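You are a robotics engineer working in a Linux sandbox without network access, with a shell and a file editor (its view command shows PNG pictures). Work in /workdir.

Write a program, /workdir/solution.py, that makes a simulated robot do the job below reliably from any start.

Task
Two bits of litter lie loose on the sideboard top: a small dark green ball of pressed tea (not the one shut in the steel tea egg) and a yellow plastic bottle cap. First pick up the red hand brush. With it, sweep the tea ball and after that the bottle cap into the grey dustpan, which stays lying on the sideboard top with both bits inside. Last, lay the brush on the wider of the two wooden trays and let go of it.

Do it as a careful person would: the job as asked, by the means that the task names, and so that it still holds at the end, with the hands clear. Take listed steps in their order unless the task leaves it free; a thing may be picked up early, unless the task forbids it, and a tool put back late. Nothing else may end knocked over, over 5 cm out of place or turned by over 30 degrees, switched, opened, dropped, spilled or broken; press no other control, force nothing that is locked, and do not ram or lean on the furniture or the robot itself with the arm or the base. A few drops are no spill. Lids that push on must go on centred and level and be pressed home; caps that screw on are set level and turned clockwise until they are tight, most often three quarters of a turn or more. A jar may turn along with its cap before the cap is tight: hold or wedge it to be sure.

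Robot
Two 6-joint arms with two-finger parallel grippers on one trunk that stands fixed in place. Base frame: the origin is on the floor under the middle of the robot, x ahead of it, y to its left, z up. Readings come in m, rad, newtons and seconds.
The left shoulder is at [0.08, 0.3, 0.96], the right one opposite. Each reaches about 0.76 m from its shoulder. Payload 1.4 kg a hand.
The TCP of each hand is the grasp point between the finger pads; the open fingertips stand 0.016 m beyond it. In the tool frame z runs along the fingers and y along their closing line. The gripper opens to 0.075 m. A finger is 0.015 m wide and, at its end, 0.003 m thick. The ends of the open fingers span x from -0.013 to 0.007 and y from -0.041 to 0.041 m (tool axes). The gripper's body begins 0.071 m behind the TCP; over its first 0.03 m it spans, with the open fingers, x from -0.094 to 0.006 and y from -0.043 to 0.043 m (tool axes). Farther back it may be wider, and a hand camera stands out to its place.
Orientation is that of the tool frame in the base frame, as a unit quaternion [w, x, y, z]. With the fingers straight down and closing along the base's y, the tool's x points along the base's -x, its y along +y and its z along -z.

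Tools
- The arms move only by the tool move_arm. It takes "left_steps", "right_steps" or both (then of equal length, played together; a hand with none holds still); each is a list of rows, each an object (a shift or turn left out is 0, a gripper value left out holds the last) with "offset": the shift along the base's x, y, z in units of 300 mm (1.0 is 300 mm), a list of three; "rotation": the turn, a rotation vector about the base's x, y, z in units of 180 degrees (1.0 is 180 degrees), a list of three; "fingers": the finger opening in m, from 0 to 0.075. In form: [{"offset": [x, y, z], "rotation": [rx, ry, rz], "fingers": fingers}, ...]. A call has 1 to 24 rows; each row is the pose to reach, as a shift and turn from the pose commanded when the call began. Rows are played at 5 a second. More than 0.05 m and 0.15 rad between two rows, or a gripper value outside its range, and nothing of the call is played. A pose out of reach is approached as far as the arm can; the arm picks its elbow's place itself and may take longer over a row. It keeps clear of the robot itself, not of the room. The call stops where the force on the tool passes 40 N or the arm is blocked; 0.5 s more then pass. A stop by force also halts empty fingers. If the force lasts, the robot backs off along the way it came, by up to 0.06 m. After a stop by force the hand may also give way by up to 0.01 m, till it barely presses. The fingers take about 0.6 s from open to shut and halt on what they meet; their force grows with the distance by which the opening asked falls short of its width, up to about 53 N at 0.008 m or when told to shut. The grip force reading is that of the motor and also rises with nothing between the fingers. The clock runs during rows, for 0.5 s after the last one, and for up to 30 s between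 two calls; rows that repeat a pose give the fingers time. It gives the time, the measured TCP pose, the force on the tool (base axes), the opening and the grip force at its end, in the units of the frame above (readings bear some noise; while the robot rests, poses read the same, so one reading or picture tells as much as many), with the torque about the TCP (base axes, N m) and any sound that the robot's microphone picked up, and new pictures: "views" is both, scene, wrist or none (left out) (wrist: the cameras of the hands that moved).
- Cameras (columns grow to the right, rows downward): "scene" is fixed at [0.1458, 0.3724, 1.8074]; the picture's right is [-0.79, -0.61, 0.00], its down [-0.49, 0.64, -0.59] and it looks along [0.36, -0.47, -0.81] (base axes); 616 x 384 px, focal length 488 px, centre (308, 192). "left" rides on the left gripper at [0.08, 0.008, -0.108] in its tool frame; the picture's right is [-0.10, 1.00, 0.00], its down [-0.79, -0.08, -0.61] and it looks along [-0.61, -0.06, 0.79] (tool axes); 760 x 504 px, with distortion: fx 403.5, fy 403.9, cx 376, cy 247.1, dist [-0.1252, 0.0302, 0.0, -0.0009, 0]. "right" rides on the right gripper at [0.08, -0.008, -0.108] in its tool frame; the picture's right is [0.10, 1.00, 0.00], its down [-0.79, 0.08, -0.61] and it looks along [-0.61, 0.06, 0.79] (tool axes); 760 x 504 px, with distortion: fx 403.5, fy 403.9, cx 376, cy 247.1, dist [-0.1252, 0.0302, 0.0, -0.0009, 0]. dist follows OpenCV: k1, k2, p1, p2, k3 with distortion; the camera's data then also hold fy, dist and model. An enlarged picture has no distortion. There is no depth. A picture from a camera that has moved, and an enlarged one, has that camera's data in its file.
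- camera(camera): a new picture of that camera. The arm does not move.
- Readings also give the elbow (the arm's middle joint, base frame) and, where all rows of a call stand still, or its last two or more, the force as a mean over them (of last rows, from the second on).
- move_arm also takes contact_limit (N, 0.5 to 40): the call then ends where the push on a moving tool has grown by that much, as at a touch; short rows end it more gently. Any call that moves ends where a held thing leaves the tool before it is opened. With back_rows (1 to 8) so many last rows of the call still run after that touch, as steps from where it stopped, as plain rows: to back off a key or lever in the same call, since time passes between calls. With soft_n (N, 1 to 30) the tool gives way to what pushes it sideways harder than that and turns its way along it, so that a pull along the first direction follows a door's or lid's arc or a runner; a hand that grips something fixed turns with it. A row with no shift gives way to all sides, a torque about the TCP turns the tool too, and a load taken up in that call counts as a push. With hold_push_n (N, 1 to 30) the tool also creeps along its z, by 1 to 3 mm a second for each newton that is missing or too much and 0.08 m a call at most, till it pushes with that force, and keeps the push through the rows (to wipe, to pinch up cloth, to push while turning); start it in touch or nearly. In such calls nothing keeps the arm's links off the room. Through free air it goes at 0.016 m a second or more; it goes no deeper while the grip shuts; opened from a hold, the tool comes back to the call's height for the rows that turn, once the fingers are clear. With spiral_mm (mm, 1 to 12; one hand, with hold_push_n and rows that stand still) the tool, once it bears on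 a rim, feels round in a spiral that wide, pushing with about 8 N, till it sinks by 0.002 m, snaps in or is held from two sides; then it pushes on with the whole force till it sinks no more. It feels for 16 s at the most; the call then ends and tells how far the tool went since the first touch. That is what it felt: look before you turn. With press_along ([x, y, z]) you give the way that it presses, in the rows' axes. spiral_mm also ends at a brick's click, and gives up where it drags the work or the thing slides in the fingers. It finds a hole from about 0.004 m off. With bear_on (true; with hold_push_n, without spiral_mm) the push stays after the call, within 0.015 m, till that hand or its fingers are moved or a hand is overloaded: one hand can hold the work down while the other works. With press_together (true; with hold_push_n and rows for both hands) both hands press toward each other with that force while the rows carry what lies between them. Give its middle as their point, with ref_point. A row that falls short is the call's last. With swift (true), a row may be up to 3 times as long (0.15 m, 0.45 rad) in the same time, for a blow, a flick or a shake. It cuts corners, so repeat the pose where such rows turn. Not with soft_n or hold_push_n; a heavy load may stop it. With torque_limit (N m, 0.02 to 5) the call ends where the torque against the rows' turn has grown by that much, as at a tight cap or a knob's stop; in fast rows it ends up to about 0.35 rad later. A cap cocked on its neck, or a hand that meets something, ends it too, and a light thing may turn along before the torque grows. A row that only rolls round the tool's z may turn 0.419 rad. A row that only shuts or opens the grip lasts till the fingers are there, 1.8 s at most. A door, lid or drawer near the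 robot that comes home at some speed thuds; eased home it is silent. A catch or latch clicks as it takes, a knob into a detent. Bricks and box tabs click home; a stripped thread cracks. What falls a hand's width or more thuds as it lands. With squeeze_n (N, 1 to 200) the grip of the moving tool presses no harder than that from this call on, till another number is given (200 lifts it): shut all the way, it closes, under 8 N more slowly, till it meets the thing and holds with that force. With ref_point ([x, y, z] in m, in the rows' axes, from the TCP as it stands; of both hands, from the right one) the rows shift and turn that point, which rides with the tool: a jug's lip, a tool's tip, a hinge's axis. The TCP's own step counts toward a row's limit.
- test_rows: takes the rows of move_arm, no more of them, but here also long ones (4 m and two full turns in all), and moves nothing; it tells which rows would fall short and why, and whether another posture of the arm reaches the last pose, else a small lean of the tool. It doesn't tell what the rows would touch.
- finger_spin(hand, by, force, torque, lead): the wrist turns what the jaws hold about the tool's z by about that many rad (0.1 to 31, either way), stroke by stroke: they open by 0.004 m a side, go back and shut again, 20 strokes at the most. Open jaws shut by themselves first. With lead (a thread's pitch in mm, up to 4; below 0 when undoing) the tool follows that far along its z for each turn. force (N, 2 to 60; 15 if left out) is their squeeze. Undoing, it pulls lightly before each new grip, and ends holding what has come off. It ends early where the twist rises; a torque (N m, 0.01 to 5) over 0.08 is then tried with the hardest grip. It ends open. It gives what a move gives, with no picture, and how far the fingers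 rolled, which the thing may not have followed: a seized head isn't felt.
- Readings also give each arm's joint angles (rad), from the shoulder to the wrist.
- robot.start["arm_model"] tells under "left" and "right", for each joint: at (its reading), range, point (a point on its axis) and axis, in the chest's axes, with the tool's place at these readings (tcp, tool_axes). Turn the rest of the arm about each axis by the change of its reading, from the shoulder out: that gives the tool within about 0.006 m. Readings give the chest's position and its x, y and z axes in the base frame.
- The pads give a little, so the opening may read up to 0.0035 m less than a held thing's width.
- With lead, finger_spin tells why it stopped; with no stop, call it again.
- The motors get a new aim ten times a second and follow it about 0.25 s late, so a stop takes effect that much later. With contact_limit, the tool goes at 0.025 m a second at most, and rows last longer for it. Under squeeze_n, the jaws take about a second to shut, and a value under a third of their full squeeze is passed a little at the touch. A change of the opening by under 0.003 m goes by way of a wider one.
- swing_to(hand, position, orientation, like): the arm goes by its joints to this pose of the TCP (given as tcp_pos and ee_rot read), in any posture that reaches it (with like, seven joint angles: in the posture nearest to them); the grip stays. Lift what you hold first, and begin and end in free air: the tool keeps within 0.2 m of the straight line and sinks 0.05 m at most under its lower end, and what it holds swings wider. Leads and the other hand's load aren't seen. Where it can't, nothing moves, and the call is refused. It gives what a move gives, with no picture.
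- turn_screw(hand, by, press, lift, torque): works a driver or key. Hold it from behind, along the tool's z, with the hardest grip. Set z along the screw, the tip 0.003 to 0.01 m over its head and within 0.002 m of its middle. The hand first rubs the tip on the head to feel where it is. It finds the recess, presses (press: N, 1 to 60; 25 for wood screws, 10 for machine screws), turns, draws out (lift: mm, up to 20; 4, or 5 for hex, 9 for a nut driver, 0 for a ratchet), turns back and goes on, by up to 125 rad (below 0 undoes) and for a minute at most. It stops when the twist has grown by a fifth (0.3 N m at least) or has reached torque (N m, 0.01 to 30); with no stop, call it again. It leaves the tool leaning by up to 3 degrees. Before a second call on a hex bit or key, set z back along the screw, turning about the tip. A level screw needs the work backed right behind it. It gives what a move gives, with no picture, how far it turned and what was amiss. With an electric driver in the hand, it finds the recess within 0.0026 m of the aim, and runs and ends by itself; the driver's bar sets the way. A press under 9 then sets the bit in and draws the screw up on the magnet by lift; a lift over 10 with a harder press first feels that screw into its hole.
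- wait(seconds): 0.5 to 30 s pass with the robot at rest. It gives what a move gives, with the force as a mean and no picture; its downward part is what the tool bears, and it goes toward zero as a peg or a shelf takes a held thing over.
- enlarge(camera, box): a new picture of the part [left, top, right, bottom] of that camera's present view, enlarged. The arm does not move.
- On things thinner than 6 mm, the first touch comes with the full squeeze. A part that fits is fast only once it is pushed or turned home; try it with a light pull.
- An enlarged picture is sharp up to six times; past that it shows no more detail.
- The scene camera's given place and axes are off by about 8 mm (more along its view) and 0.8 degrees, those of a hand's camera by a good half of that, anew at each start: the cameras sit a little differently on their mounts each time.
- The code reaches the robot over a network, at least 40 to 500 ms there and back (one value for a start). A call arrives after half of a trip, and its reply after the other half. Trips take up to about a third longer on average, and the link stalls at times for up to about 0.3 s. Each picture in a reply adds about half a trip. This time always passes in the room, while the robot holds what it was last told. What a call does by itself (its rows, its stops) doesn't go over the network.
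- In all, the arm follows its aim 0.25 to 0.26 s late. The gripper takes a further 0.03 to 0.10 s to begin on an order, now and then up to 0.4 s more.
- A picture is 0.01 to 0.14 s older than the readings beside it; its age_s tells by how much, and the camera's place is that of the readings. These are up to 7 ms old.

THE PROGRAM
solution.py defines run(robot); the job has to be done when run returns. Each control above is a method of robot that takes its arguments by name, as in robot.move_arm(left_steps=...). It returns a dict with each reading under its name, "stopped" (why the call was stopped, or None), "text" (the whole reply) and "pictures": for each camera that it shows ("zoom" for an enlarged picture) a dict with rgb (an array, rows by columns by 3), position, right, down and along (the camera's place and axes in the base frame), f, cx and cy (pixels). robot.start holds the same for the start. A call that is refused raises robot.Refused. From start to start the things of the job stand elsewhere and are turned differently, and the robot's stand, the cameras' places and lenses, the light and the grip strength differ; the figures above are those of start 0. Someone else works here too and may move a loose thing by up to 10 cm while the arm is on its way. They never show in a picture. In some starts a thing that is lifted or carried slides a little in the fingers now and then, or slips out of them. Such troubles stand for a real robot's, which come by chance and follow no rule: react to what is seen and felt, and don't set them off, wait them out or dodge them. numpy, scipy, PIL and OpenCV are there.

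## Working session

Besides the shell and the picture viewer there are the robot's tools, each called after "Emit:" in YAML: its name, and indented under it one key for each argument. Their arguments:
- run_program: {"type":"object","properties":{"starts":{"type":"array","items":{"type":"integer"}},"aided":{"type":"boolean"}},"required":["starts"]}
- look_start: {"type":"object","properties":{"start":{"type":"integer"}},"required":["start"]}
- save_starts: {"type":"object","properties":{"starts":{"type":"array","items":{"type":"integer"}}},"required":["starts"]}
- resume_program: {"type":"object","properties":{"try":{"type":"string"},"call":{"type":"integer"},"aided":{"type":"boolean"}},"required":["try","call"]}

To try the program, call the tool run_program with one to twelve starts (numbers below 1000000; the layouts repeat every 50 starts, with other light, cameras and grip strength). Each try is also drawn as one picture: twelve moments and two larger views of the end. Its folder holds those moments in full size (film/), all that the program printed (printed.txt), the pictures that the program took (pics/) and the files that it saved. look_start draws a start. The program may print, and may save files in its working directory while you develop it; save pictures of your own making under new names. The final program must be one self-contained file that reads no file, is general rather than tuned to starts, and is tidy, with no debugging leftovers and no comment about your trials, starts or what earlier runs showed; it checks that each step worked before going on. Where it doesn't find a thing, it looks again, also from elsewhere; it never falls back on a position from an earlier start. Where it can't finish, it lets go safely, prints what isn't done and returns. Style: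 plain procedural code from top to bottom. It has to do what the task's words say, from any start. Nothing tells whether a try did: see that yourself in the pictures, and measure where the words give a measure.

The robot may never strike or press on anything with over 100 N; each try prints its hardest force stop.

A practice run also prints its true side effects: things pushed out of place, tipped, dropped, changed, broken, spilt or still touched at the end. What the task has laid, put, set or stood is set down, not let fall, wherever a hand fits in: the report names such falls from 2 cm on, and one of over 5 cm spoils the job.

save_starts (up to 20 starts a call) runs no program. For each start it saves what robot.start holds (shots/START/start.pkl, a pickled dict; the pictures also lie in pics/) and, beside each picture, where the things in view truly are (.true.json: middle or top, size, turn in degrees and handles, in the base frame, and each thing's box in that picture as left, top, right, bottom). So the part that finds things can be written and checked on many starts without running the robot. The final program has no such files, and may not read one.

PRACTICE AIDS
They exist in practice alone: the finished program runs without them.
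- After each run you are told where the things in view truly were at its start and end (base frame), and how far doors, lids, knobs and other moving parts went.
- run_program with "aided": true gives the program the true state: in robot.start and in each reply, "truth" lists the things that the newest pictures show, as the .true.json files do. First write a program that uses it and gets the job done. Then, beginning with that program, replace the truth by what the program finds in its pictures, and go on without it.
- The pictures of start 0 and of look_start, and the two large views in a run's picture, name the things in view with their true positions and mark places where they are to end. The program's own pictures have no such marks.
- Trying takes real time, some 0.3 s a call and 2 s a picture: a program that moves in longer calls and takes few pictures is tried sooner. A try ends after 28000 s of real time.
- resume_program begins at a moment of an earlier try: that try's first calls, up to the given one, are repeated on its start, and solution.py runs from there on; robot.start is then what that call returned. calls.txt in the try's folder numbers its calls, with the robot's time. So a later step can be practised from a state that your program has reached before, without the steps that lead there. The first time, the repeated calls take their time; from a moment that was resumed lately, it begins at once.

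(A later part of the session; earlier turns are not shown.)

```bash
cd /workdir && cat src/f_plan.py src/g_brush.py
```

```text
# ---------------------------------------------------------------- planning

def search(cost, *ranges):
    """The lowest cost, and the values for it, within ranges (low, high); cost takes rows of values."""
    low, high = np.array(ranges, float).T
    random = np.random.default_rng(0)
    trials = random.uniform(low, high, (6000, len(low)))
    for spread in (0.2, 0.14, 0.1, 0.07, 0.05, 0.03, 0.02, 0.01, 0):
        costs = cost(trials)
        best = trials[np.argsort(costs)[:25]]
        trials = np.r_[best, np.repeat(best, 30, 0) + random.normal(0, spread, (750, len(low))) * (high - low)]
        trials = np.clip(trials, low, high)
    return costs.min(), best[0]


def lack(value, wanted, least):
    """A cost that is 0 where a value is as great as wanted and 10 where it has fallen to the least."""
    return 10 * np.maximum(0, (wanted - value) / (wanted - least)) ** 2


def clearance(name, place, points):
    """For each set of points, how near it comes to a thing's footprint."""
    x, y = seen_from(place, points)
    return np.min([np.hypot(x - np.clip(x, x0, x1), y - np.clip(y, y0, y1)).min(-1) - radius
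                   for x0, x1, y0, y1, radius in FOOTPRINTS[name]], 0)


def reach_cost(job, hand, tools):
    """The cost of nearing the joints' ends, for each series of tool poses."""
    return lack(joint_room(job["errors"], hand, tools).min(-1), 0.15, -0.05)


def in_pan(job, name, depth=INSIDE):
    (x,), (y,) = seen_from(job["places"]["dustpan"], job["places"][name])
    return depth < -x < PAN_DEPTH and abs(y) < PAN_HALF


def stroke_place(stroke, travel):
    """The brush's place when it has pushed a bit so far. A stroke is the bit's x and y, the brush's yaw,
    the x at which the brush touches the bit, and the length: to the brush's right, or below zero to its left."""
    x, y, yaw, contact, length = np.transpose(stroke)
    ahead = np.sign(length) * (travel - PUSH_GAP)
    return np.stack(np.broadcast_arrays(x + ahead * np.sin(yaw) - contact * np.cos(yaw),
                                        y - ahead * np.cos(yaw) - contact * np.sin(yaw), yaw), -1)


def stroke_cost(job, strokes, others, pans):
    """The cost of strokes, given where the other loose bit and the dustpan lie for each."""
    contact, length = strokes[:, 3:].T
    brushes = on_top(stroke_place(strokes, np.linspace(-RUN_UP, abs(length), 13))).swapaxes(0, 1)
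    bristles = apply(brushes, BRISTLES).reshape(len(strokes), -1, 3)
    cost = reach_cost(job, "left", brushes[:, ::4] @ job["grip"]) + 4 * abs(length)
    cost += lack(np.minimum(contact - BRISTLES[0, 0], BRISTLES[-1, 0] - contact), 0.045, 0.005)
    cost += lack(clearance("walls", pans, bristles), 0.028, 0.012)
    brush_and_hand = apply(brushes[:, ::12], [[-0.2, 0, 0], BRISTLES[-1]]).reshape(len(strokes), -1, 3)
    cost += lack(seen_from(pans, brush_and_hand)[0].min(1), -0.11, -0.14)
    for tray in TRAYS.keys() & job["places"].keys():
        cost += lack(clearance(tray, job["places"][tray], bristles), 0.022, 0.006)
    for name, points in others.items():
        x, y = seen_from(strokes[:, :3], points[:, None])
        x, travel = x[:, 0] + contact, PUSH_GAP - np.sign(length) * y[:, 0]
        beside = np.maximum(BRISTLES[0, 0] - x, x - BRISTLES[-1, 0])
        beyond = np.maximum(-RUN_UP - travel, travel - abs(length)) - 0.006
        cost += lack(np.maximum(beside, beyond) - BIT_RADIUS[name], 0.032, 0.014)
    return cost


def pan_way(start, ends, count):
    """The dustpan's poses on its way to each end, turning about the middle of its floor."""
    middles = [place_of(on_top(place) @ pose([-PAN_DEPTH / 2, 0, 0])) for place in (start, ends)]
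    return on_top(np.linspace(*middles, count, axis=-2)) @ pose([PAN_DEPTH / 2, 0, 0])


def slide_cost(job, pans, bits):
    """The cost of sliding the dustpan to each of these places, given where the loose bits lie for each."""
    now, home = job["places"]["dustpan"], job["pan home"]
    ways = pan_way(now, pans, 7)[:, 1:]
    rim = combinations(np.linspace(-PAN_DEPTH, 0, 5), [-PAN_HALF, PAN_HALF], [0])
    rims = apply(ways, rim).reshape(len(pans), -1, 3)
    at_home = apply(on_top(home), rim)
    shift = np.linalg.norm(apply(ways[:, -1] - on_top(home), [-PAN_HANDLE / 2, 0, 0])[:, 0], axis=1)
    cost = reach_cost(job, "right", ways @ job["pinch"]) + 20 * shift + 2 * abs(wrap(pans[:, 2] - home[2]))
    cost += lack(rims[..., 0].min(1) - min(at_home[:, 0].min(), job["front edge"]), 0, -0.05)
    cost += lack(max(at_home[:, 0].max(), job["front edge"] + 0.35) - rims[..., 0].max(1), 0, -0.03)
    for tray in TRAYS.keys() & job["places"].keys():
        wanted = min(0.015, clearance(tray, job["places"][tray], apply(on_top(now), rim)))
        cost += lack(clearance(tray, job["places"][tray], rims), wanted, wanted - 0.02)
    for points in bits.values():
        wanted = np.minimum(0.05, clearance("dustpan", now, points[:, None]))
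        cost += lack(clearance("dustpan", place_of(ways), points[:, None, None]).min(1), wanted, wanted - 0.02)
    return cost


def plan_stroke(job, name):
    """The bit to push next, the stroke, and the dustpan's place for it. The stroke takes the named bit
    into the dustpan; or, with None for that place, it moves one of the bits to make way for such a stroke."""
    now = job["places"]["dustpan"]
    loose = {bit: job["places"][bit][:2] for bit in BIT_RADIUS if bit == name or not in_pan(job, bit, PAN_LIP)}

    def strokes_of(values, moved):
        pans, (yaw, contact, length, skew, last_contact, depth) = values[:, :3], values[:, 3:].T
        bits = {bit: np.tile(point, (len(values), 1)) for bit, point in loose.items()}
        first = np.c_[bits[moved], yaw, contact, length]
        bits[moved] = bits[moved] + np.c_[length * np.sin(yaw), -length * np.cos(yaw)]
        way_in = (seen_from(pans, bits[name][:, None])[0][:, 0] + depth) / np.cos(skew)
        return first, np.c_[bits[name], pans[:, 2] - np.pi / 2 + skew, last_contact, np.maximum(way_in, 0.01)], bits

    def cost(values, moved):
        pans, skew, depth = values[:, :3], values[:, 6], values[:, 8]
        first, last, bits = strokes_of(values, moved)
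        total = stroke_cost(job, last, {bit: bits[bit] for bit in bits if bit != name}, pans)
        across = seen_from(pans, apply(on_top(stroke_place(last, last[:, 4])), BRISTLES))[1]
        total += lack(PAN_HALF - abs(across).max(1), 0.01, 0) + lack(depth, 0.11, INSIDE) + (skew / SKEW[name]) ** 2
        if name == "bottle cap":        # pushed by one tuft alone, it can wedge between the two beside it
            total += 1.5 + 1.5 * np.cos(2 * np.pi * (last[:, 3] - BRISTLES[:, 0].mean()) / TUFT)
        for bit, points in bits.items():
            if not in_pan(job, bit, -0.03):
                total += lack(seen_from(pans, points[:, None])[0][:, 0], 0.03, -0.01)
        if first[:, 4].any():
            total += stroke_cost(job, first, {bit: bits[bit] for bit in bits if bit != moved}, now)
            total += 2 if moved == name else 5
            total += lack(clearance("dustpan", now, bits[moved][:, None]), 0.045, 0.02)
            total += lack(bits[moved][:, 0] - job["front edge"], 0.1, 0.06)
            for tray in TRAYS.keys() & job["places"].keys():
                total += lack(clearance(tray, job["places"][tray], bits[moved][:, None]), 0.08, 0.03)
        return total + (0.5 + slide_cost(job, pans, bits) if (pans != now).any() else 0)

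    x, y = loose[name]
    pan_ranges = [np.c_[now, now], [(x - 0.18, x + 0.15), (y - 0.28, y), PAN_YAWS]]
    first_ranges = [(name, [(0, 0)] * 3)] + [(bit, [(-2.2, 1.4), (0.01, 0.12), lengths])
                                             for bit in loose for lengths in ((0.03, 0.2), (-0.2, -0.03))]
    last_ranges = [(-SKEW[name], SKEW[name]), (0.01, 0.12), (INSIDE + 0.012, 0.11)]
    total, values, moved = min(((*search(lambda values: cost(values, moved), *pan, *first, *last_ranges), moved)
                            for pan in pan_ranges for moved, first in first_ranges), key=lambda plan: plan[0])
    (first,), (last,), _ = strokes_of(values[None], moved)
    DBG['plan']=(total,values,first,last)
    return (moved, first, None) if first[4] else (name, last, values[:3])


def plan_facing(job):
    """The place to turn a dustpan to whose mouth faces away from the litter."""
    x, y, _ = job["places"]["dustpan"]
    loose = {bit: job["places"][bit][None, :2] for bit in BIT_RADIUS if not in_pan(job, bit, PAN_LIP)}
    return search(lambda pans: slide_cost(job, pans, loose), (x - 0.25, x + 0.25), (y - 0.2, y + 0.25), (1.25, 1.6))[1]


def handle_grip(x, yaw, tilt, lean=0.0):
    """The tool's pose, in the brush's frame, for a grip on the handle."""
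    return hand_pose([x, 0, HANDLE_HEIGHT - 0.002 - 0.075 * (x + 0.07)], yaw, tilt, lean)


def plan_standing(job, grips):
    """A free place to stand the brush at, from which it can be taken for sweeping, and the best grip to get it there."""
    brush = job["brush"]

    def cost(places, grip):
        ends = np.stack([on_top(places), on_top(places, CARRY)], 1)
        axis = apply(ends[:, 0], np.linspace([-0.14, 0, 0], [0.14, 0, 0], 15))
        rolls = [joints_for(job["errors"], "left", end @ grip)[..., 5] for end in (brush, ends[:, 0])]
        total = 10 * np.linalg.norm(places[:, :2] - brush[:2, 3], axis=1) + abs(rolls[1] - rolls[0])
        for tools in (np.array([brush, raised(brush, CARRY)]) @ grip, ends @ grip, ends @ handle_grip(*SWEEP_GRIP)):
            total += reach_cost(job, "left", tools)
        total += lack(axis[:, 6:, 0].min(1) - job["front edge"], 0.06, 0.01)
        total += lack(max(0.3, brush[1, 3]) - axis[:, 6:, 1].max(1), 0, -0.03)
        for name in FOOTPRINTS.keys() & job["places"].keys():
            total += lack(clearance(name, job["places"][name], axis if name == "dustpan" else axis[:, 6:]), 0.045, 0.02)
        return total

    plans = [(*search(lambda places: cost(places, grip), (0.3, 0.65), (-0.1, 0.36), (-1.8, 1.3)), grip) for grip in grips]
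    DBG['plan']=[p[0] for p in plans]
    return min(plans, key=lambda plan: plan[0])[1:]


def plan_laying(job):
    """The place on the wide tray, as central and as much along it as the left hand can bring the brush."""
    tray = job["places"]["wide tray"]

    def cost(places):
        ends = np.stack([on_top(places, TRAY_FLOOR), on_top(places, CARRY)], 1)
        inward = -clearance("wide tray", tray, apply(ends[:, 0], [BRISTLES[0], BRISTLES[-1], [-0.142, 0, 0]])[:, :, None])
        return (2 * reach_cost(job, "left", ends @ job["grip"]) + lack(inward[:, :2].min(1), 0.03, 0.005)
                + lack(inward[:, 2], 0.01, -0.2) + 20 * np.linalg.norm(places[:, :2] - tray[:2], axis=1))

    DBG['plan']=search(cost, (tray[0] - 0.15, tray[0] + 0.1), (tray[1] - 0.12, tray[1] + 0.12), (-2, 1.6))
    return DBG['plan'][1]


def plan_pinch(job):
    """The tool's pose, in the dustpan's frame, for a pinch on its back wall that leaves room to turn it."""
    pan, cap = job["places"]["dustpan"], job["places"]["bottle cap"]
    poses = np.r_[[on_top(pan, 0.04)], pan_way(pan, np.array([cap[0], min(cap[1] - 0.07, 0), 1.25]), 4)]
    if in_pan(job, "bottle cap", 0):
        poses = poses[:2]
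    pinches = [hand_pose([-PAN_DEPTH, y, PAN_HEIGHT - 0.01], -np.pi / 2, tilt) for y in (0.06, 0.085, -0.06) for tilt in (0.4, 0.6, 0.2)]
    DBG['plan']=[reach_cost(job, "right", poses @ pinch) for pinch in pinches]
    return min(pinches, key=lambda pinch: reach_cost(job, "right", poses @ pinch))


# ---------------------------------------------------------------- taking the brush and setting it down

def bear_brush(job, press=0.0):
    """Have the left arm allow for the brush's weight, and press its bristles down."""
    middle, bristles = apply(np.linalg.inv(job["grip"]), [[0.02, 0, 0.05], BRISTLES.mean(0)])
    job["efforts"]["left"] = [(middle, [0, 0, BRUSH_WEIGHT]), (bristles, [0, 0, -press])]


def brush_in_hand(job):
    return tool_now(job, "left") @ np.linalg.inv(job["grip"])


def move_brush(job, place, height, step=0.03):
    pivot = apply(np.linalg.inv(job["grip"]), BRISTLES.mean(0))[0]
    follow(job, "left", between(job["aim"]["left"], on_top(place, height) @ job["grip"], step, pivot))


def lift_brush(job, height=CARRY):
    bear_brush(job)
    move_brush(job, place_of(job["aim"]["left"] @ np.linalg.inv(job["grip"])), height, 0.012)
    settle(job, "left")


def hold_aside(job):
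    """Hold the brush clear of the dustpan, where the hand's camera sees the wide tray."""
    lift_brush(job, CARRY + 0.01)
    move_brush(job, (job["front edge"] + 0.08, 0.1, 0.3), CARRY + 0.01)


def check_grip(job):
    """See how the brush sits in the fingers now. Returns the views."""
    views = views_of(job, apply(brush_in_hand(job), [0.03, 0, 0])[0], 0.2)
    tool, doubt = tool_now(job, "left"), np.array([0.0015, 0.0005, 0.0005, 0.003, 0.12, 0.003])
    brush, agreeing = fit_brush(views, tool @ np.linalg.inv(job["seat"]), doubt, job["seat"][:3, 3], (0, 0.1, 0.2, 0.3))
    DBG['agree']=agreeing
    if job["reply"]["left_width"] < 0.012 or agreeing < 60:
        raise Interrupted("the brush is not in the hand as it was")
    job["grip"], job["brush"], job["places"]["brush"] = np.linalg.inv(brush) @ tool, brush, place_of(brush)
    job["sweeping"] &= np.linalg.norm(turn_of(np.linalg.inv(job["seat"]) @ job["grip"])) < 0.16
    return views


def grasp_brush(job, grip):
    """Close on the handle and lift; False if a look from just above shows that the brush has moved."""
    brush, ends = job["brush"], [[-0.1, 0, 0], [0.1, 0, 0]]
    hop(job, "left", raised(brush @ grip, 0.08), fingers=0.075)
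    glide(job, "left", raised(brush @ grip, 0.045), 0.015)
    if not spot(job, views_of(job, brush[:2, 3], 0.25), "brush", 0.15) or abs(apply(job["brush"] - brush, ends)).max() > 0.02:
        return False
    glide(job, "left", job["brush"] @ grip, 0.008, fingers=0.06)
    settle(job, "left")
    rest(job, "left", 5, fingers=0.0)
    if not 0.015 < job["reply"]["left_width"] < 0.03:
        raise Interrupted("the fingers missed the handle")
    tool, doubt = tool_now(job, "left"), np.array([0.003, 0.002, 0.003, 0.005, 0.01, 0.005])
    brush, _ = fit_brush(views_of(job, brush[:2, 3], 0.2), tool @ np.linalg.inv(grip), doubt, grip[:3, 3])
    job["grip"] = job["seat"] = np.linalg.inv(brush) @ tool
    lift_brush(job)
    check_grip(job)
    return True


def let_go(job, hand):
    """Open a hand and take it up."""
    job["efforts"][hand] = []
    rest(job, hand, 4, fingers=0.06 if hand == "left" else 0.035)
    job["grip" if hand == "left" else "pinch"] = None
    glide(job, hand, raised(job["aim"][hand], 0.07), 0.012)


def stand_brush(job, place, height):
    """Set the brush on its bristles and let go of it."""
    move_brush(job, place, height + 0.012, 0.012)
    settle(job, "left")
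    job["efforts"]["left"] = []
    move_brush(job, place, height, 0.004)
    let_go(job, "left")


def take_brush(job):
    """Get the brush into the sweeping grip. If it is out of reach for that, turn it with another grip first."""
    if job["grip"] is None:
        look(job, "brush")
        job["sweeping"] = joint_room(job["errors"], "left", raised(job["brush"], 0.03) @ handle_grip(*SWEEP_GRIP)) > 0
        grips = [handle_grip(-0.055, yaw, tilt) for yaw in (0, np.pi) for tilt in (0, 0.3, -0.3, 0.6)]
        if not grasp_brush(job, handle_grip(*SWEEP_GRIP) if job["sweeping"] else plan_standing(job, grips)[1]):
            return False
    if not job["sweeping"]:
        views = views_of(job, job["places"]["brush"], 0.4)
        for name in ("wide tray", *BIT_RADIUS):
            spot(job, views, name, 0.15)
        place = plan_standing(job, [job["grip"]])[0]
        move_brush(job, place, CARRY)
        check_grip(job)
        stand_brush(job, place, 0)
    return job["sweeping"]


def lay_brush(job):
    """Stand the brush on the wide tray; True once it is seen there."""
    if job["grip"] is None:
        look(job, "brush", "wide tray")
        if clearance("wide tray", job["places"]["wide tray"], apply(job["brush"], BRISTLES)[:, None]).max() < 0.005:
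            return True
    if not take_brush(job):
        return False
    hold_aside(job)
    look(job, "wide tray")
    tray, place = job["places"]["wide tray"], plan_laying(job)
    move_brush(job, place, CARRY)
    spot(job, check_grip(job), "wide tray", 0.15)
    if np.linalg.norm((job["places"]["wide tray"] - tray)[:2]) < 0.02:
        stand_brush(job, place, TRAY_FLOOR)
        hop(job, "left", hand_pose([0.42, 0.25, TOP + 0.17], 0, 0.5))
    return False
```

```bash
cd /workdir && cat src/h_pan.py src/i_run.py dbg2.py; cat dev/lip.py; cat dev/build.sh
```

```text
# ---------------------------------------------------------------- steadying the dustpan

def press_pan(job, force):
    middle = apply(np.linalg.inv(job["pinch"]), [-PAN_DEPTH / 2, 0, 0])
    job["efforts"]["right"] = [(middle, [0, 0, -force])]
    follow(job, "right", [job["aim"]["right"]] * 2)


def pinch_pan(job):
    """Pinch the dustpan's back wall; False if a look from just above shows that it has moved."""
    look(job, "dustpan")
    pan, pinch = job["places"]["dustpan"], plan_pinch(job)
    hop(job, "right", on_top(pan, 0.1) @ pinch, fingers=0.045)
    glide(job, "right", on_top(pan, 0.045) @ pinch, 0.015)
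    look(job, "dustpan")
    if abs((on_top(job["places"]["dustpan"]) - on_top(pan)) @ pinch)[:3, 3].max() > 0.02:
        return False
    pan = job["places"]["dustpan"]
    job.setdefault("pan home", pan)
    glide(job, "right", on_top(pan, 0.035) @ pinch, 0.01)
    glide(job, "right", on_top(pan) @ pinch, 0.008)
    settle(job, "right")
    rest(job, "right", 5, fingers=0.0)
    job["pinch"] = pinch
    if not 0.001 < job["reply"]["right_width"] < 0.008:
        let_go(job, "right")
        return False
    press_pan(job, 3)
    return True


def slide_pan(job, pan):
    way = pan - job["places"]["dustpan"]
    press_pan(job, 1)
    follow(job, "right", pan_way(job["places"]["dustpan"], pan, 3 + int(np.linalg.norm(way * [100, 100, 25]))) @ job["pinch"])
    settle(job, "right")
    job["places"]["dustpan"] = place_of(tool_now(job, "right") @ np.linalg.inv(job["pinch"]))
    press_pan(job, 3)


def leave_pan(job):
    """Slide the dustpan back to where it lay and let go; True once it is seen there."""
    if job["pinch"] is None:
        look(job, "dustpan")
        if np.linalg.norm((job["places"]["dustpan"] - job["pan home"]) * [1, 1, 0.17]) < 0.03:
            return True
        if not pinch_pan(job):
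            return False
    if job["grip"] is not None:
        hold_aside(job)
    slide_pan(job, job["pan home"])
    press_pan(job, 0)
    let_go(job, "right")
    return False


# ---------------------------------------------------------------- sweeping

def make_stroke(job, name, stroke):
    """Push a bit with the bristles, unless a look from just above shows that it has moved."""
    start, length = stroke_place(stroke, -RUN_UP), abs(stroke[4])
    move_brush(job, start, CARRY)
    settle(job, "left")
    spot(job, check_grip(job), name, 0.15)
    if np.linalg.norm(job["places"][name][:2] - stroke[:2]) > 0.015 or not job["sweeping"]:
        return
    pan = job["places"]["dustpan"]
    lip_way = LIP_WAYS["tea ball" if in_pan(job, name, -0.005) else name]

    def tool_at(travel):
        place = stroke_place(stroke, travel)
        (x,), (y,) = seen_from(pan, apply(on_top(place), [stroke[3], 0, 0]))
        return on_top(place, np.interp(-x, *lip_way) * (abs(y) < PAN_HALF)) @ job["grip"]

    glide(job, "left", raised(tool_at(-RUN_UP), 0.012), 0.012)
    settle(job, "left")
    bear_brush(job, 0.7)
    glide(job, "left", tool_at(-RUN_UP), 0.005)
    creep(job, "left", map(tool_at, np.linspace(-RUN_UP, length, int((length + RUN_UP) / 0.008))[1:]))
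    job["places"][name] = place_of(on_top(stroke[:3]) @ pose([0, -stroke[4], 0]))
    bear_brush(job)
    glide(job, "left", raised(tool_at(length - 0.015), 0.005), 0.008)
    lift_brush(job, CARRY + 0.01)
    move_brush(job, stroke_place(stroke, max(length - 0.13, 0)), CARRY + 0.01)


def sweep_in(job, name):
    """Make the next move toward getting a bit into the dustpan; True once it is seen there."""
    if not take_brush(job) or (job["pinch"] is None and not pinch_pan(job)):
        return False
    look(job, *BIT_RADIUS)
    if in_pan(job, name):
        return True
    if not PAN_YAWS[0] - 0.1 < job["places"]["dustpan"][2] < PAN_YAWS[1] + 0.1:
        hold_aside(job)
        slide_pan(job, plan_facing(job))
    moved, stroke, pan = plan_stroke(job, name)
    if pan is not None and (pan != job["places"]["dustpan"]).any():
        slide_pan(job, pan)
    make_stroke(job, moved, stroke)
    return False


# ---------------------------------------------------------------- the job

def recover(job):
    """After a move was stopped, get the left hand back into free air."""
    if job["grip"] is None or job["reply"]["left_width"] < 0.012:
        let_go(job, "left")
    else:
        lift_brush(job)


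def see_through(job, step, *arguments):
    """Repeat a step until it finds its work done."""
    stopped = False
    for _ in range(12):
        try:
            if stopped:
                recover(job)
            stopped = False
            if step(job, *arguments):
                return
        except Interrupted as why:
            print("Stopped:", why)
            stopped = True
    raise Trouble("twelve attempts did not do it")


def new_job(robot):
    job = {"robot": robot, "reply": robot.start, "errors": np.zeros(len(ERRORS)), "places": {}, "grip": None, "pinch": None,
           "lag": {hand: np.zeros(6) for hand in SIDE}, "efforts": {hand: [] for hand in SIDE}}
    job["command"] = {hand: joints_now(job, hand) for hand in SIDE}
    job["aim"] = {hand: tool_now(job, hand) for hand in SIDE}
    return job


def run(robot):
    job = new_job(robot)
    steps = [("find the things", survey), ("pick up the brush", take_brush),
             ("sweep the tea ball in", sweep_in, "tea ball"), ("sweep the bottle cap in", sweep_in, "bottle cap"),
             ("leave the dustpan where it lay", leave_pan), ("lay the brush on the wide tray", lay_brush)]
    for count, (_, *step) in enumerate(steps):
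        try:
            see_through(job, *step)
        except (Trouble, robot.Refused) as why:
            print(f"Giving up, as {why}. Not done: {'; '.join(step[0] for step in steps[count:])}.")
            return
    print("Done.")
"""dev wrapper: traces the steps, with the truth if there is one"""
import sys,pickle,time; sys.path.insert(0,'/workdir')
import core
from core import *
np.set_printoptions(suppress=True,precision=0,linewidth=200)
NM={'tea ball':'pressed tea nugget','bottle cap':'lid','brush':'hand brush','dustpan':'dustpan','wide tray':'wide wooden tray'}
S={'T':{},'n':0,'depth':0,'t':0}
def truth(name):
    t=S['T'][NM[name]]; p=np.r_[t['centre'][:2],np.radians(t['yaw'])]
    if name=='dustpan': p[:2]+=0.1715*np.array([np.cos(p[2]),np.sin(p[2])])
    return p
def f(p): return '(%d %d %d)'%tuple(np.round([p[0]*1e3,p[1]*1e3,np.degrees(wrap(p[2]))]))
class Spy:
    def __init__(s,r): s.r=r; s.start=r.start; s.Refused=r.Refused
    def __getattr__(s,k):
        def call(**a):
            S['n']+=1; rep=getattr(s.r,k)(**a)
            S['T'].update({t['name']:t for t in rep.get('truth') or []}); S['t']=rep.get('time',S['t'])
            if rep.get('stopped') or 'out of reach' in rep['text'] or rep.get('sound'): say('!!',k,rep.get('stopped'),rep.get('sound'),rep['text'][:160].replace('\n',' '))
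            return rep
        return call
def say(*a):
    with open('trace.txt','a') as o: print('%3d'%S['n']+' '*S['depth'],*a,file=o)
def gripstr(g):
    yaw,lean,p=Rotation.from_matrix(g[:3,:3]).as_euler('ZXY'); return '%s y%d t%d l%d'%(g[:3,3]*1e3,*np.degrees([yaw,wrap(np.pi-p),lean]).round())
def wrapf(name,before=None,after=None):
    fn=getattr(core,name)
    def g(job,*a,**k):
        if before: before(job,*a,**k)
        S['depth']+=1
        try: r=fn(job,*a,**k)
        finally: S['depth']-=1
        if after: after(job,r,*a,**k)
        return r
    setattr(core,name,g)
def save(job): pickle.dump({k:v for k,v in job.items() if k!='robot'},open('j%d.pkl'%S['n'],'wb'))
def step(name):
    def b(job,*a): say(name.upper(),*a); save(job)
    wrapf(name,b)
def spotted(job,r,views,name,reach):
    s='%s %s'%(name,f(job['places'][name]) if r else 'NOT SEEN')+' s%s'%(np.array(DBG['s'])*100).round()
    if NM.get(name) in S['T']:
        t=S['T'][NM[name]]; s+=' err %s'%f((job['places'][name]-truth(name))*[1,1,name not in BIT_RADIUS]) if r else ' true %s'%f(truth(name))
        s+=' tilt%d f%d'%(t['tilt'],round(t['foot_top_z'][0]*1e3-850))
    if name in BIT_RADIUS and r and 'dustpan' in job['places']: s+=' pan %s'%(np.ravel(seen_from(job['places']['dustpan'],job['places'][name]))*1e3)
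    say(s)
def checked(job,r):
    pickle.dump(([{k:v[k] for k in('name','rgb','mount','dist','lens','joints','camera') if k in v} for v in r],{k:v for k,v in job.items() if k not in('robot','scene')},S['before'],S['T']),open('g%d.pkl'%S['n'],'wb'))
    s='grip %s w%.1f agree %d h%d'%(gripstr(job['grip']),job['reply']['left_width']*1e3,DBG['agree'],apply(job['brush'],BRISTLES)[:,2].min()*1e3-850)
    if 'hand brush' in S['T']:
        t=S['T']['hand brush']; s+=' true f%d t%d err %s'%(round(t['foot_top_z'][0]*1e3-850),t['tilt'],(apply(job['brush'],[0,0,.039])[0]-t['centre'])*1e3)
        if job['pinch'] is not None: s+=' panerr '+f(job['places']['dustpan']-truth('dustpan'))
    say(s)
def watch(job,hand,tools):
    def gen():
        out=''
        for p in tools:
            yield p
            if S['bit']!='bottle cap' or not S['T']: continue
            pt=[S['stroke'][3],0,0]; A=apply(p@np.linalg.inv(job['grip']),pt); d=seen_from(job['places']['dustpan'],A)[0][0]
            if -0.06<d<0.05 and S['stroke'][4]>0 and S['final']:
                v=photo(job,'scene',A[0],0.09); B=apply(brush_in_hand(job),pt); P=truth('dustpan'); T=S['T']; b=T['hand brush']
                out+='\n      aim %3d %2d est %3d %2d true %3d f%2d t%2d z%d cap %3d t%d'%(d*1e3,A[0,2]*1e3-850,seen_from(job['places']['dustpan'],B)[0][0]*1e3,B[0,2]*1e3-850,seen_from(P,apply(on_top(truth('brush')),pt))[0][0]*1e3,round(b['foot_top_z'][0]*1e3-850),b['tilt'],round(b['centre'][2]*1e3-889),seen_from(P,truth('bottle cap'))[0][0]*1e3,T['lid']['tilt'])
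        if out: say('lip',out)
    S['creep'](job,hand,gen())
WATCH=True
def install():
    if WATCH: S['creep']=core.creep; core.creep=watch
    wrapf('plan_stroke',after=lambda j,r,n:S.update(bit=r[0],stroke=r[1],final=r[2] is not None))
    for n in('survey','sweep_in','leave_pan','lay_brush'): step(n)
    wrapf('spot',after=spotted); wrapf('check_grip',lambda j:S.update(before=j['grip']),checked)
    wrapf('grasp_brush',lambda j,g:(say('grasp',gripstr(g)),save(j))); wrapf('stand_brush',lambda j,p,h:(say('stand',f(p)),save(j)))
    wrapf('pinch_pan',after=lambda j,r:say('pinched',r,'w%.1f'%(j['reply']['right_width']*1e3),gripstr(j['pinch']) if r else ''))
    wrapf('plan_stroke',after=lambda j,r,n:say('plan %.0f'%DBG['plan'][0],r[0],f(r[1]),r[1][3:]*1e3,'pan',r[2] is not None and f(r[2])))
def run(robot):
    install(); t=time.process_time(); core.run(Spy(robot)); say('time %d cpu %d'%(S['t'],time.process_time()-t))
def load(robot,f):
    job=pickle.load(open('/workdir/runs/'+f+'.pkl','rb')); job['robot']=Spy(robot); S['n']=int(f.split('/j')[1]); install(); return job
import sys,re,glob
for d in sys.argv[1:]:
  for f in sorted(glob.glob('/workdir/runs/%s/trace.txt'%d)):
    for blk in open(f).read().split(' lip ')[1:]:
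        R=re.findall(r'true\s+(-?\d+) f\s*(-?\d+) t\s*(\d+) z(-?\d+) cap\s+(-?\d+) t(\d+)',blk)
        m=re.search(r'bottle cap (\(.*?\)|NOT SEEN).*?tilt(\d+) f(-?\d+)( pan .*)?',blk)
        print(f.split('start')[1][:-10].ljust(3),' '.join('%s/%s:%s%s'%(b,z,c,'^'+t if int(t)>12 else '') for b,_,_,z,c,t in R[1:]),'=>',m and m.groups()[1::2])
cd /workdir; cat src/*.py > core.py
```

```bash
cd /workdir && python3 dev/lip.py '027*'; cat runs/027_start126/trace.txt | cut -c1-200; cat runs/027_start126/printed.txt
```

```text
102 41/0:15 37/0:15 33/0:15 25/8:12^15 13/13:9^31 2/17:5^49 -12/25:-4^83 -20/23:-6^87 -33/22:-9^101 -43/19:-11^109 -50/5:-3^173 -53/4:-3^173 => ('173', ' pan [ -6. -41.]')
102 25/0:-3^173 18/0:-8^172 9/0:-17^170 0/1:-26^170 -8/2:-35^170 -15/3:-45^170 -25/5:-53^173 -34/6:-63^180 -41/7:-69^180 -50/7:-77^180 => ('180', ' pan [-119.  -39.]')
126 40/1:14 35/1:14 32/1:14 26/6:12^15 13/12:9^30 3/14:6^42 -12/26:-8^80 -21/24:-8^82 -28/20:-8^80 -30/19:-9^80 -31/20:-8^81 -69/5:22^180 => ('180', None)
126 39/1:15^180 33/2:15^180 27/3:14^178 17/12:10^156 4/16:7^140 -15/28:-8^97 -26/26:-9^93 -31/26:-10^90 -41/25:-13^78 -52/5:159^90 -53/6:360^109 => ('180', None)
13  37/0:15 35/0:15 29/1:15 15/13:9^33 8/12:9^36 -1/12:6^45 -13/16:0^66 -22/17:-3^80 -23/17:-3^81 -59/4:29^180 -62/4:29^180 -63/4:29^180 => ('180', None)
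13  42/0:16^180 38/0:16^180 32/0:16^180 24/4:15^173 11/13:10^146 2/14:8^138 -7/13:5^127 -25/18:-4^99 -26/18:-4^99 -38/20:-8^86 -65/4:45^180 -68/4:45^180 => ('180', ' pan [40. 25.]')
13  40/0:15^180 35/0:15^180 30/0:15^180 20/9:12^160 8/14:8^140 -2/14:5^130 -8/13:3^123 -12/13:1^116 -29/17:-10^99 -34/18:-15^100 -42/19:-22^99 -44/16:-23^99 => ('9', ' pan [-17.   4.]')
13  15/0:-12 8/0:-19 0/0:-27 -6/1:-34 -19/3:-47 -28/5:-56 -35/6:-63 -45/7:-72 -54/5:-81 => ('0', ' pan [-107.    3.]')
216 43/1:16 39/1:14 34/4:14 27/9:13^15 18/16:9^33 8/21:5^50 -10/26:-11^79 -16/25:-12^79 -21/24:-12^79 -31/21:-12^80 -35/18:-12^80 -37/19:-13^80 => ('172', ' pan [-10.   2.]')
216 20/0:-7^172 17/0:-10^171 7/0:-20^170 -2/1:-30^170 -9/2:-36^170 -18/4:-47^171 -28/5:-56^174 -36/7:-64^180 -45/7:-72^180 => ('180', ' pan [-111.    3.]')
22  44/0:18 36/0:15 32/0:15 24/4:14 16/10:11^22 5/13:8^38 -12/9:-30 -22/7:-41 -28/7:-46 -31/7:-49 -40/7:-56 -46/7:-63 => ('0', ' pan [-114.  -40.]')
220 44/1:17 38/1:15 34/3:14 24/11:12^19 15/15:9^32 6/17:8^41 -1/15:7^45 -13/18:0^67 -27/20:-4^86 -45/10:4^175 -57/6:4^175 -57/5:4^175 => ('175', ' pan [-2. 36.]')
220 33/1:5^176 22/1:-3^173 13/1:-13^170 5/1:-21^170 -1/2:-28^170 -12/4:-39^173 -22/5:-50^173 -31/6:-58^175 -37/7:-63^180 -47/7:-74^180 => ('180', ' pan [-115.   33.]')
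227 51/-1:32 41/-1:26 31/-1:15 30/-1:15 24/0:15 16/1:14 12/0:14 7/0:13^14 6/0:12^16 7/1:13^17 -88/5:4^176 -80/4:4^176 -64/4:4^176 => ('176', ' pan [-8. -4.]')
227 34/3:4^176 28/0:1^174 18/0:-1^174 11/0:-8^172 1/1:-19^170 -9/2:-29^170 -14/1:-31^170 -22/1:-39^170 -31/2:-49^172 => ('180', ' pan [-116.   -7.]')
229 38/0:15 35/0:15 29/1:14 18/11:11^24 5/14:7^37 0/13:7^42 -13/15:1^64 -28/19:-6^89 -36/21:-10^103 -55/4:-4^173 -55/4:-4^173 -58/5:-4^173 => ('173', None)
229 27/0:-4^173 17/0:-9^171 11/0:-15^170 0/1:-25^170 -5/1:-29^170 -13/3:-38^170 -25/5:-49^172 -34/6:-56^174 -39/7:-61^180 -49/7:-76^180 => ('180', ' pan [-122.   20.]')
234 44/0:28 32/0:18 27/1:13^15 24/2:13^15 22/2:13^15 14/2:13^19 9/1:10^24 10/1:11^25 6/1:10^30 -79/4:-107 -70/4:-107 => ('0', ' pan [-120.  -24.]')
35  39/2:14 35/1:15 30/4:14 20/12:11^23 9/18:7^42 -4/25:-2^81 -13/26:-4^86 -23/22:-3^81 -27/19:-3^81 -29/18:-3^80 -59/5:7^176 => ('176', None)
35  40/0:7^176 30/1:3^176 21/2:-5^172 12/1:-14^170 6/1:-21^170 -1/2:-28^170 -12/4:-39^173 -19/5:-48^172 -30/7:-56^174 -38/8:-64^180 -48/7:-75^180 => ('180', ' pan [-112.   38.]')
  0 SURVEY
 50  brush (495 308 -87) s[95.  0. 28.  0. 29. 64. 42. 52.  0. 68. 39. 12.  0. 15.  0. 50.] err (-9 1 0) tilt0 f0
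 50  dustpan (681 -136 90) s[ 7. 46. 18. 33. 45.  0. 38. 25. 21. 17. 31. 14. 36. 15. 42. 28.] err (-9 1 0) tilt0 f0
 50  wide tray (770 275 102) s[82.  0.  0.  6. 16.  6. 37. 30. 40. 49. 33. 45. 21. 50.  0. 25.] err (-7 3 0) tilt0 f0
 50  tea ball (639 -1 0) s[ 97.  10.  97.  99.  98.  84.  97.  98.  66.  25. 100. 100.  87. 100.  97.  35.] err (-6 0 0) tilt0 f0 pan [135.  40.]
 50  bottle cap (612 -69 0) s[100. 100. 100. 100. 100. 100. 100.  80. 100. 100.  92.  98.  96.  99. 100.  84.] err (-8 1 0) tilt0 f0 pan [67. 68.]
 50  narrow tray (894 -156 75) s[20. 13.  0.  8.  9.  6. 23.  8. 12. 19. 27. 18. 19. 40. 13. 27.]
 53 brush (495 311 -87) s[95.  7.  0.] err (-9 4 0) tilt0 f0
 53 grasp [-55.   0.  60.] y-180 t0 l0
 58  brush (492 307 -87) s[56. 45.  0.] err (-12 0 0) tilt0 f0
 68  grip [-56.   2.  58.] y180 t-1 l0 w21.7 agree 117 h42 true f44 t1 err [-12.   1.  -0.]
 71 wide tray (772 276 -77) s[80.  8.  0.] err (-5 4 -179) tilt0 f0
 71 tea ball (638 -2 0) s[97.  0.  0.] err (-7 -1 0) tilt0 f0 pan [134.  41.]
 71 bottle cap (613 -68 0) s[100.   0.   0.] err (-7 2 0) tilt0 f0 pan [68. 67.]
 75 grip [-56.   2.  58.] y180 t-1 l0 w21.7 agree 127 h35 true f37 t0 err [-11.  -2.   1.]
 75 stand (528 291 -60)
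 84 brush (527 293 -60) s[74. 53.  0.] err (-10 -1 0) tilt0 f0
 84 grasp [-75.   0.  61.] y0 t37 l0
 90  brush (529 296 -60) s[71. 83.  0.] err (-8 2 0) tilt0 f0
100  grip [-73.  -2.  62.] y0 t37 l0 w21.7 agree 203 h43 true f40 t1 err [-7.  1.  2.]
100 SWEEP_IN tea ball
103   dustpan (684 -136 90) s[47.  2.  2.] err (-6 1 0) tilt0 f0
108   dustpan (682 -137 90) s[39.  2. 42.] err (-8 0 0) tilt0 f0
112  pinched True w2.8 [-218.   60.   38.] y-90 t34 l0
115  tea ball (638 -2 0) s[97. 30.  4.] err (-7 -1 0) tilt0 f0 pan [135.  44.]
115  bottle cap (613 -68 0) s[100.  50.   0.] err (-7 2 0) tilt0 f0 pan [69. 69.]
115  plan 46 tea ball (638 -2 -66) [120. 107.] pan False
119  grip [-72.  -0.  62.] y0 t37 l0 w21.7 agree 130 h34 true f32 t2 err [-2. -1.  1.] panerr (-8 0 0)
119  tea ball NOT SEEN s[ 8. 28.  4.] true (644 -1 -40) tilt0 f0
142 SWEEP_IN tea ball
145  tea ball (538 -46 0) s[100.  99.   0.] err (-9 -2 0) tilt0 f0 pan [ 91. 144.]
145  bottle cap (609 -73 0) s[100.  84.   0.] err (-11 -3 0) tilt0 f0 pan [64. 73.]
145  plan 13 bottle cap (609 -73 -26) [  25. -156.] pan False
152  grip [-73.  -2.  62.] y0 t37 l0 w21.7 agree 179 h36 true f34 t1 err [-4.  2.  2.] panerr (-8 0 0)
152  bottle cap (613 -68 0) s[100. 100.   0.] err (-7 2 0) tilt0 f0 pan [69. 69.]
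183 SWEEP_IN tea ball
186  tea ball (538 -43 0) s[90. 88.  0.] err (-9 1 0) tilt0 f0 pan [ 94. 144.]
186  bottle cap (680 70 0) s[100. 100.   0.] err (-7 2 0) tilt0 f0 pan [207.   2.]
186  plan 6 tea ball (538 -43 -10) [ 36. 151.] pan (571 -92 90)
195  grip [-73.  -2.  62.] y0 t37 l0 w21.7 agree 133 h43 true f41 t1 err [-8.  2.  1.] panerr (-6 2 0)
195  tea ball NOT SEEN s[15. 41.  1.] true (547 -44 -36) tilt0 f0
223 SWEEP_IN tea ball
226  tea ball (513 -200 0) s[100. 100.  55.] err (-6 -6 0) tilt0 f4 pan [-106.   60.]
226  bottle cap (680 70 0) s[100.  85.   0.] err (-7 2 0) tilt0 f0 pan [ 164. -107.]
226 SWEEP_IN bottle cap
229  tea ball (513 -200 0) s[100. 100.  55.] err (-6 -6 0) tilt0 f4 pan [-106.   60.]
229  bottle cap (680 70 0) s[100.  85.   0.] err (-7 2 0) tilt0 f0 pan [ 164. -107.]
229  plan 4 bottle cap (680 70 -16) [ 49. 218.] pan (689 -46 74)
238  grip [-73.  -2.  62.] y0 t40 l0 w21.7 agree 172 h36 true f35 t3 err [-8.  3. -1.] panerr (-7 2 0)
238  bottle cap (669 73 0) s[  1. 100.   1.] err (-18 5 0) tilt0 f0 pan [109.  52.]
284  lip 
      aim  47  0 est  48  0 true  48 f 0 t 1 z1 cap  21 t0
      aim  39  0 est  40  0 true  40 f 0 t 0 z1 cap  14 t0
      aim  30  0 est  34  0 true  35 f 0 t 1 z1 cap  14 t4
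      aim  22  2 est  31  0 true  32 f 0 t 1 z1 cap  14 t4
      aim  14  7 est  23  4 true  26 f 5 t 1 z6 cap  12 t15
      aim   5 12 est  10 10 true  13 f10 t 1 z12 cap   9 t30
      aim  -2 10 est   0 12 true   3 f14 t 1 z14 cap   6 t42
      aim -11  6 est -11 19 true -12 f19 t 3 z26 cap  -8 t80
      aim -19  4 est -27 24 true -21 f18 t 3 z24 cap  -8 t82
      aim -27  4 est -33 18 true -28 f16 t 2 z20 cap  -8 t80
      aim -36  5 est -35 18 true -30 f15 t 2 z19 cap  -9 t80
      aim -44  5 est -36 17 true -31 f16 t 2 z20 cap  -8 t81
      aim -52  5 est -70 -2 true -69 f 2 t 2 z5 cap  22 t180
290 SWEEP_IN bottle cap
293  tea ball (603 -139 0) s[100. 100.  66.] err (-7 -6 0) tilt0 f4 pan [-113.   57.]
293  bottle cap NOT SEEN s[33.  0.  0.] true (673 -18 119) tilt180 f0
297  bottle cap (665 -17 0) s[100.   2.  49.] err (-8 1 0) tilt180 f0 pan [21. 30.]
297  plan 1 bottle cap (665 -17 -16) [ 49. 131.] pan (689 -46 74)
303  grip [-73.  -2.  62.] y0 t41 l0 w21.7 agree 151 h40 true f38 t2 err [-7.  4. -0.] panerr (-7 2 0)
303  bottle cap (658 -10 0) s[ 3. 91.  0.] err (-15 8 0) tilt180 f0 pan [26. 40.]
337  lip 
      aim  41  0 est  42  0 true  44 f 0 t 1 z1 cap  16 t180
      aim  33  0 est  37  0 true  39 f 0 t 1 z1 cap  15 t180
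      aim  24  0 est  32  0 true  33 f 0 t 1 z2 cap  15 t180
      aim  16  6 est  25  1 true  27 f 0 t 2 z3 cap  14 t178
      aim   7 12 est  14 11 true  17 f11 t 1 z12 cap  10 t156
      aim  -1 11 est   1 15 true   4 f16 t 0 z16 cap   7 t140
      aim  -9  6 est -16 28 true -15 f21 t 3 z28 cap  -8 t97
      aim -18  4 est -31 26 true -26 f19 t 3 z26 cap  -9 t93
      aim -27  4 est -36 24 true -31 f19 t 3 z26 cap -10 t90
      aim -35  5 est -45 23 true -41 f19 t 3 z25 cap -13 t78
      aim -44  5 est -53  0 true -52 f 4 t 1 z5 cap 159 t90
      aim -53  5 est -55  1 true -53 f 4 t 1 z6 cap 360 t109
341 SWEEP_IN bottle cap
344  tea ball (603 -138 0) s[100. 100.  68.] err (-7 -5 0) tilt0 f4 pan [-113.   57.]
344  bottle cap NOT SEEN s[4. 0. 0.] true (253 472 29) tilt180 f-850
348  bottle cap NOT SEEN s[ 2. 18. 51.] true (253 472 29) tilt180 f-850
352  bottle cap NOT SEEN s[ 6.  1. 50.] true (253 472 29) tilt180 f-850
356  bottle cap NOT SEEN s[ 9. 24. 49.] true (253 472 29) tilt180 f-850
360  bottle cap NOT SEEN s[ 7.  1. 51.] true (253 472 29) tilt180 f-850
360 time 510 cpu 81
Giving up, as cannot find the bottle cap. Not done: sweep the bottle cap in; leave the dustpan where it lay; lay the brush on the wide tray.
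```

```bash
cd /workdir; ls runs | tr '\n' ' '; ls; python3 -c "import mujoco" 
```

```text
003_start0 004_start0 005_start0 006_start4 007_start4 008_start4 009_start4 010_start122 010_start18 010_start4 010_start51 010_start56 011_start122 011_start18 011_start4 011_start51 012_start121 012_start126 013_start126 014_start102 014_start107 014_start108 014_start114 014_start117 014_start121 014_start129 014_start133 014_start134 014_start135 015_start126 016_start133 016_start4 017_start4 018_start4 019_start4 020_start4 021_start4 022_start4 023_start133 024_start133 025_start0 025_start102 025_start133 025_start8 026_start0 026_start114 026_start126 026_start13 026_start22 026_start35 026_start8 026_start9 027_start102 027_start126 027_start13 027_start216 027_start22 027_start220 027_start227 027_start229 027_start234 027_start35 NOTES.md
__pycache__
core.py
dbg.py
dbg2.py
dev
exp.py
kin.py
pics
queue.txt
runs
shots
solution.py
src
start0
vis.py
```

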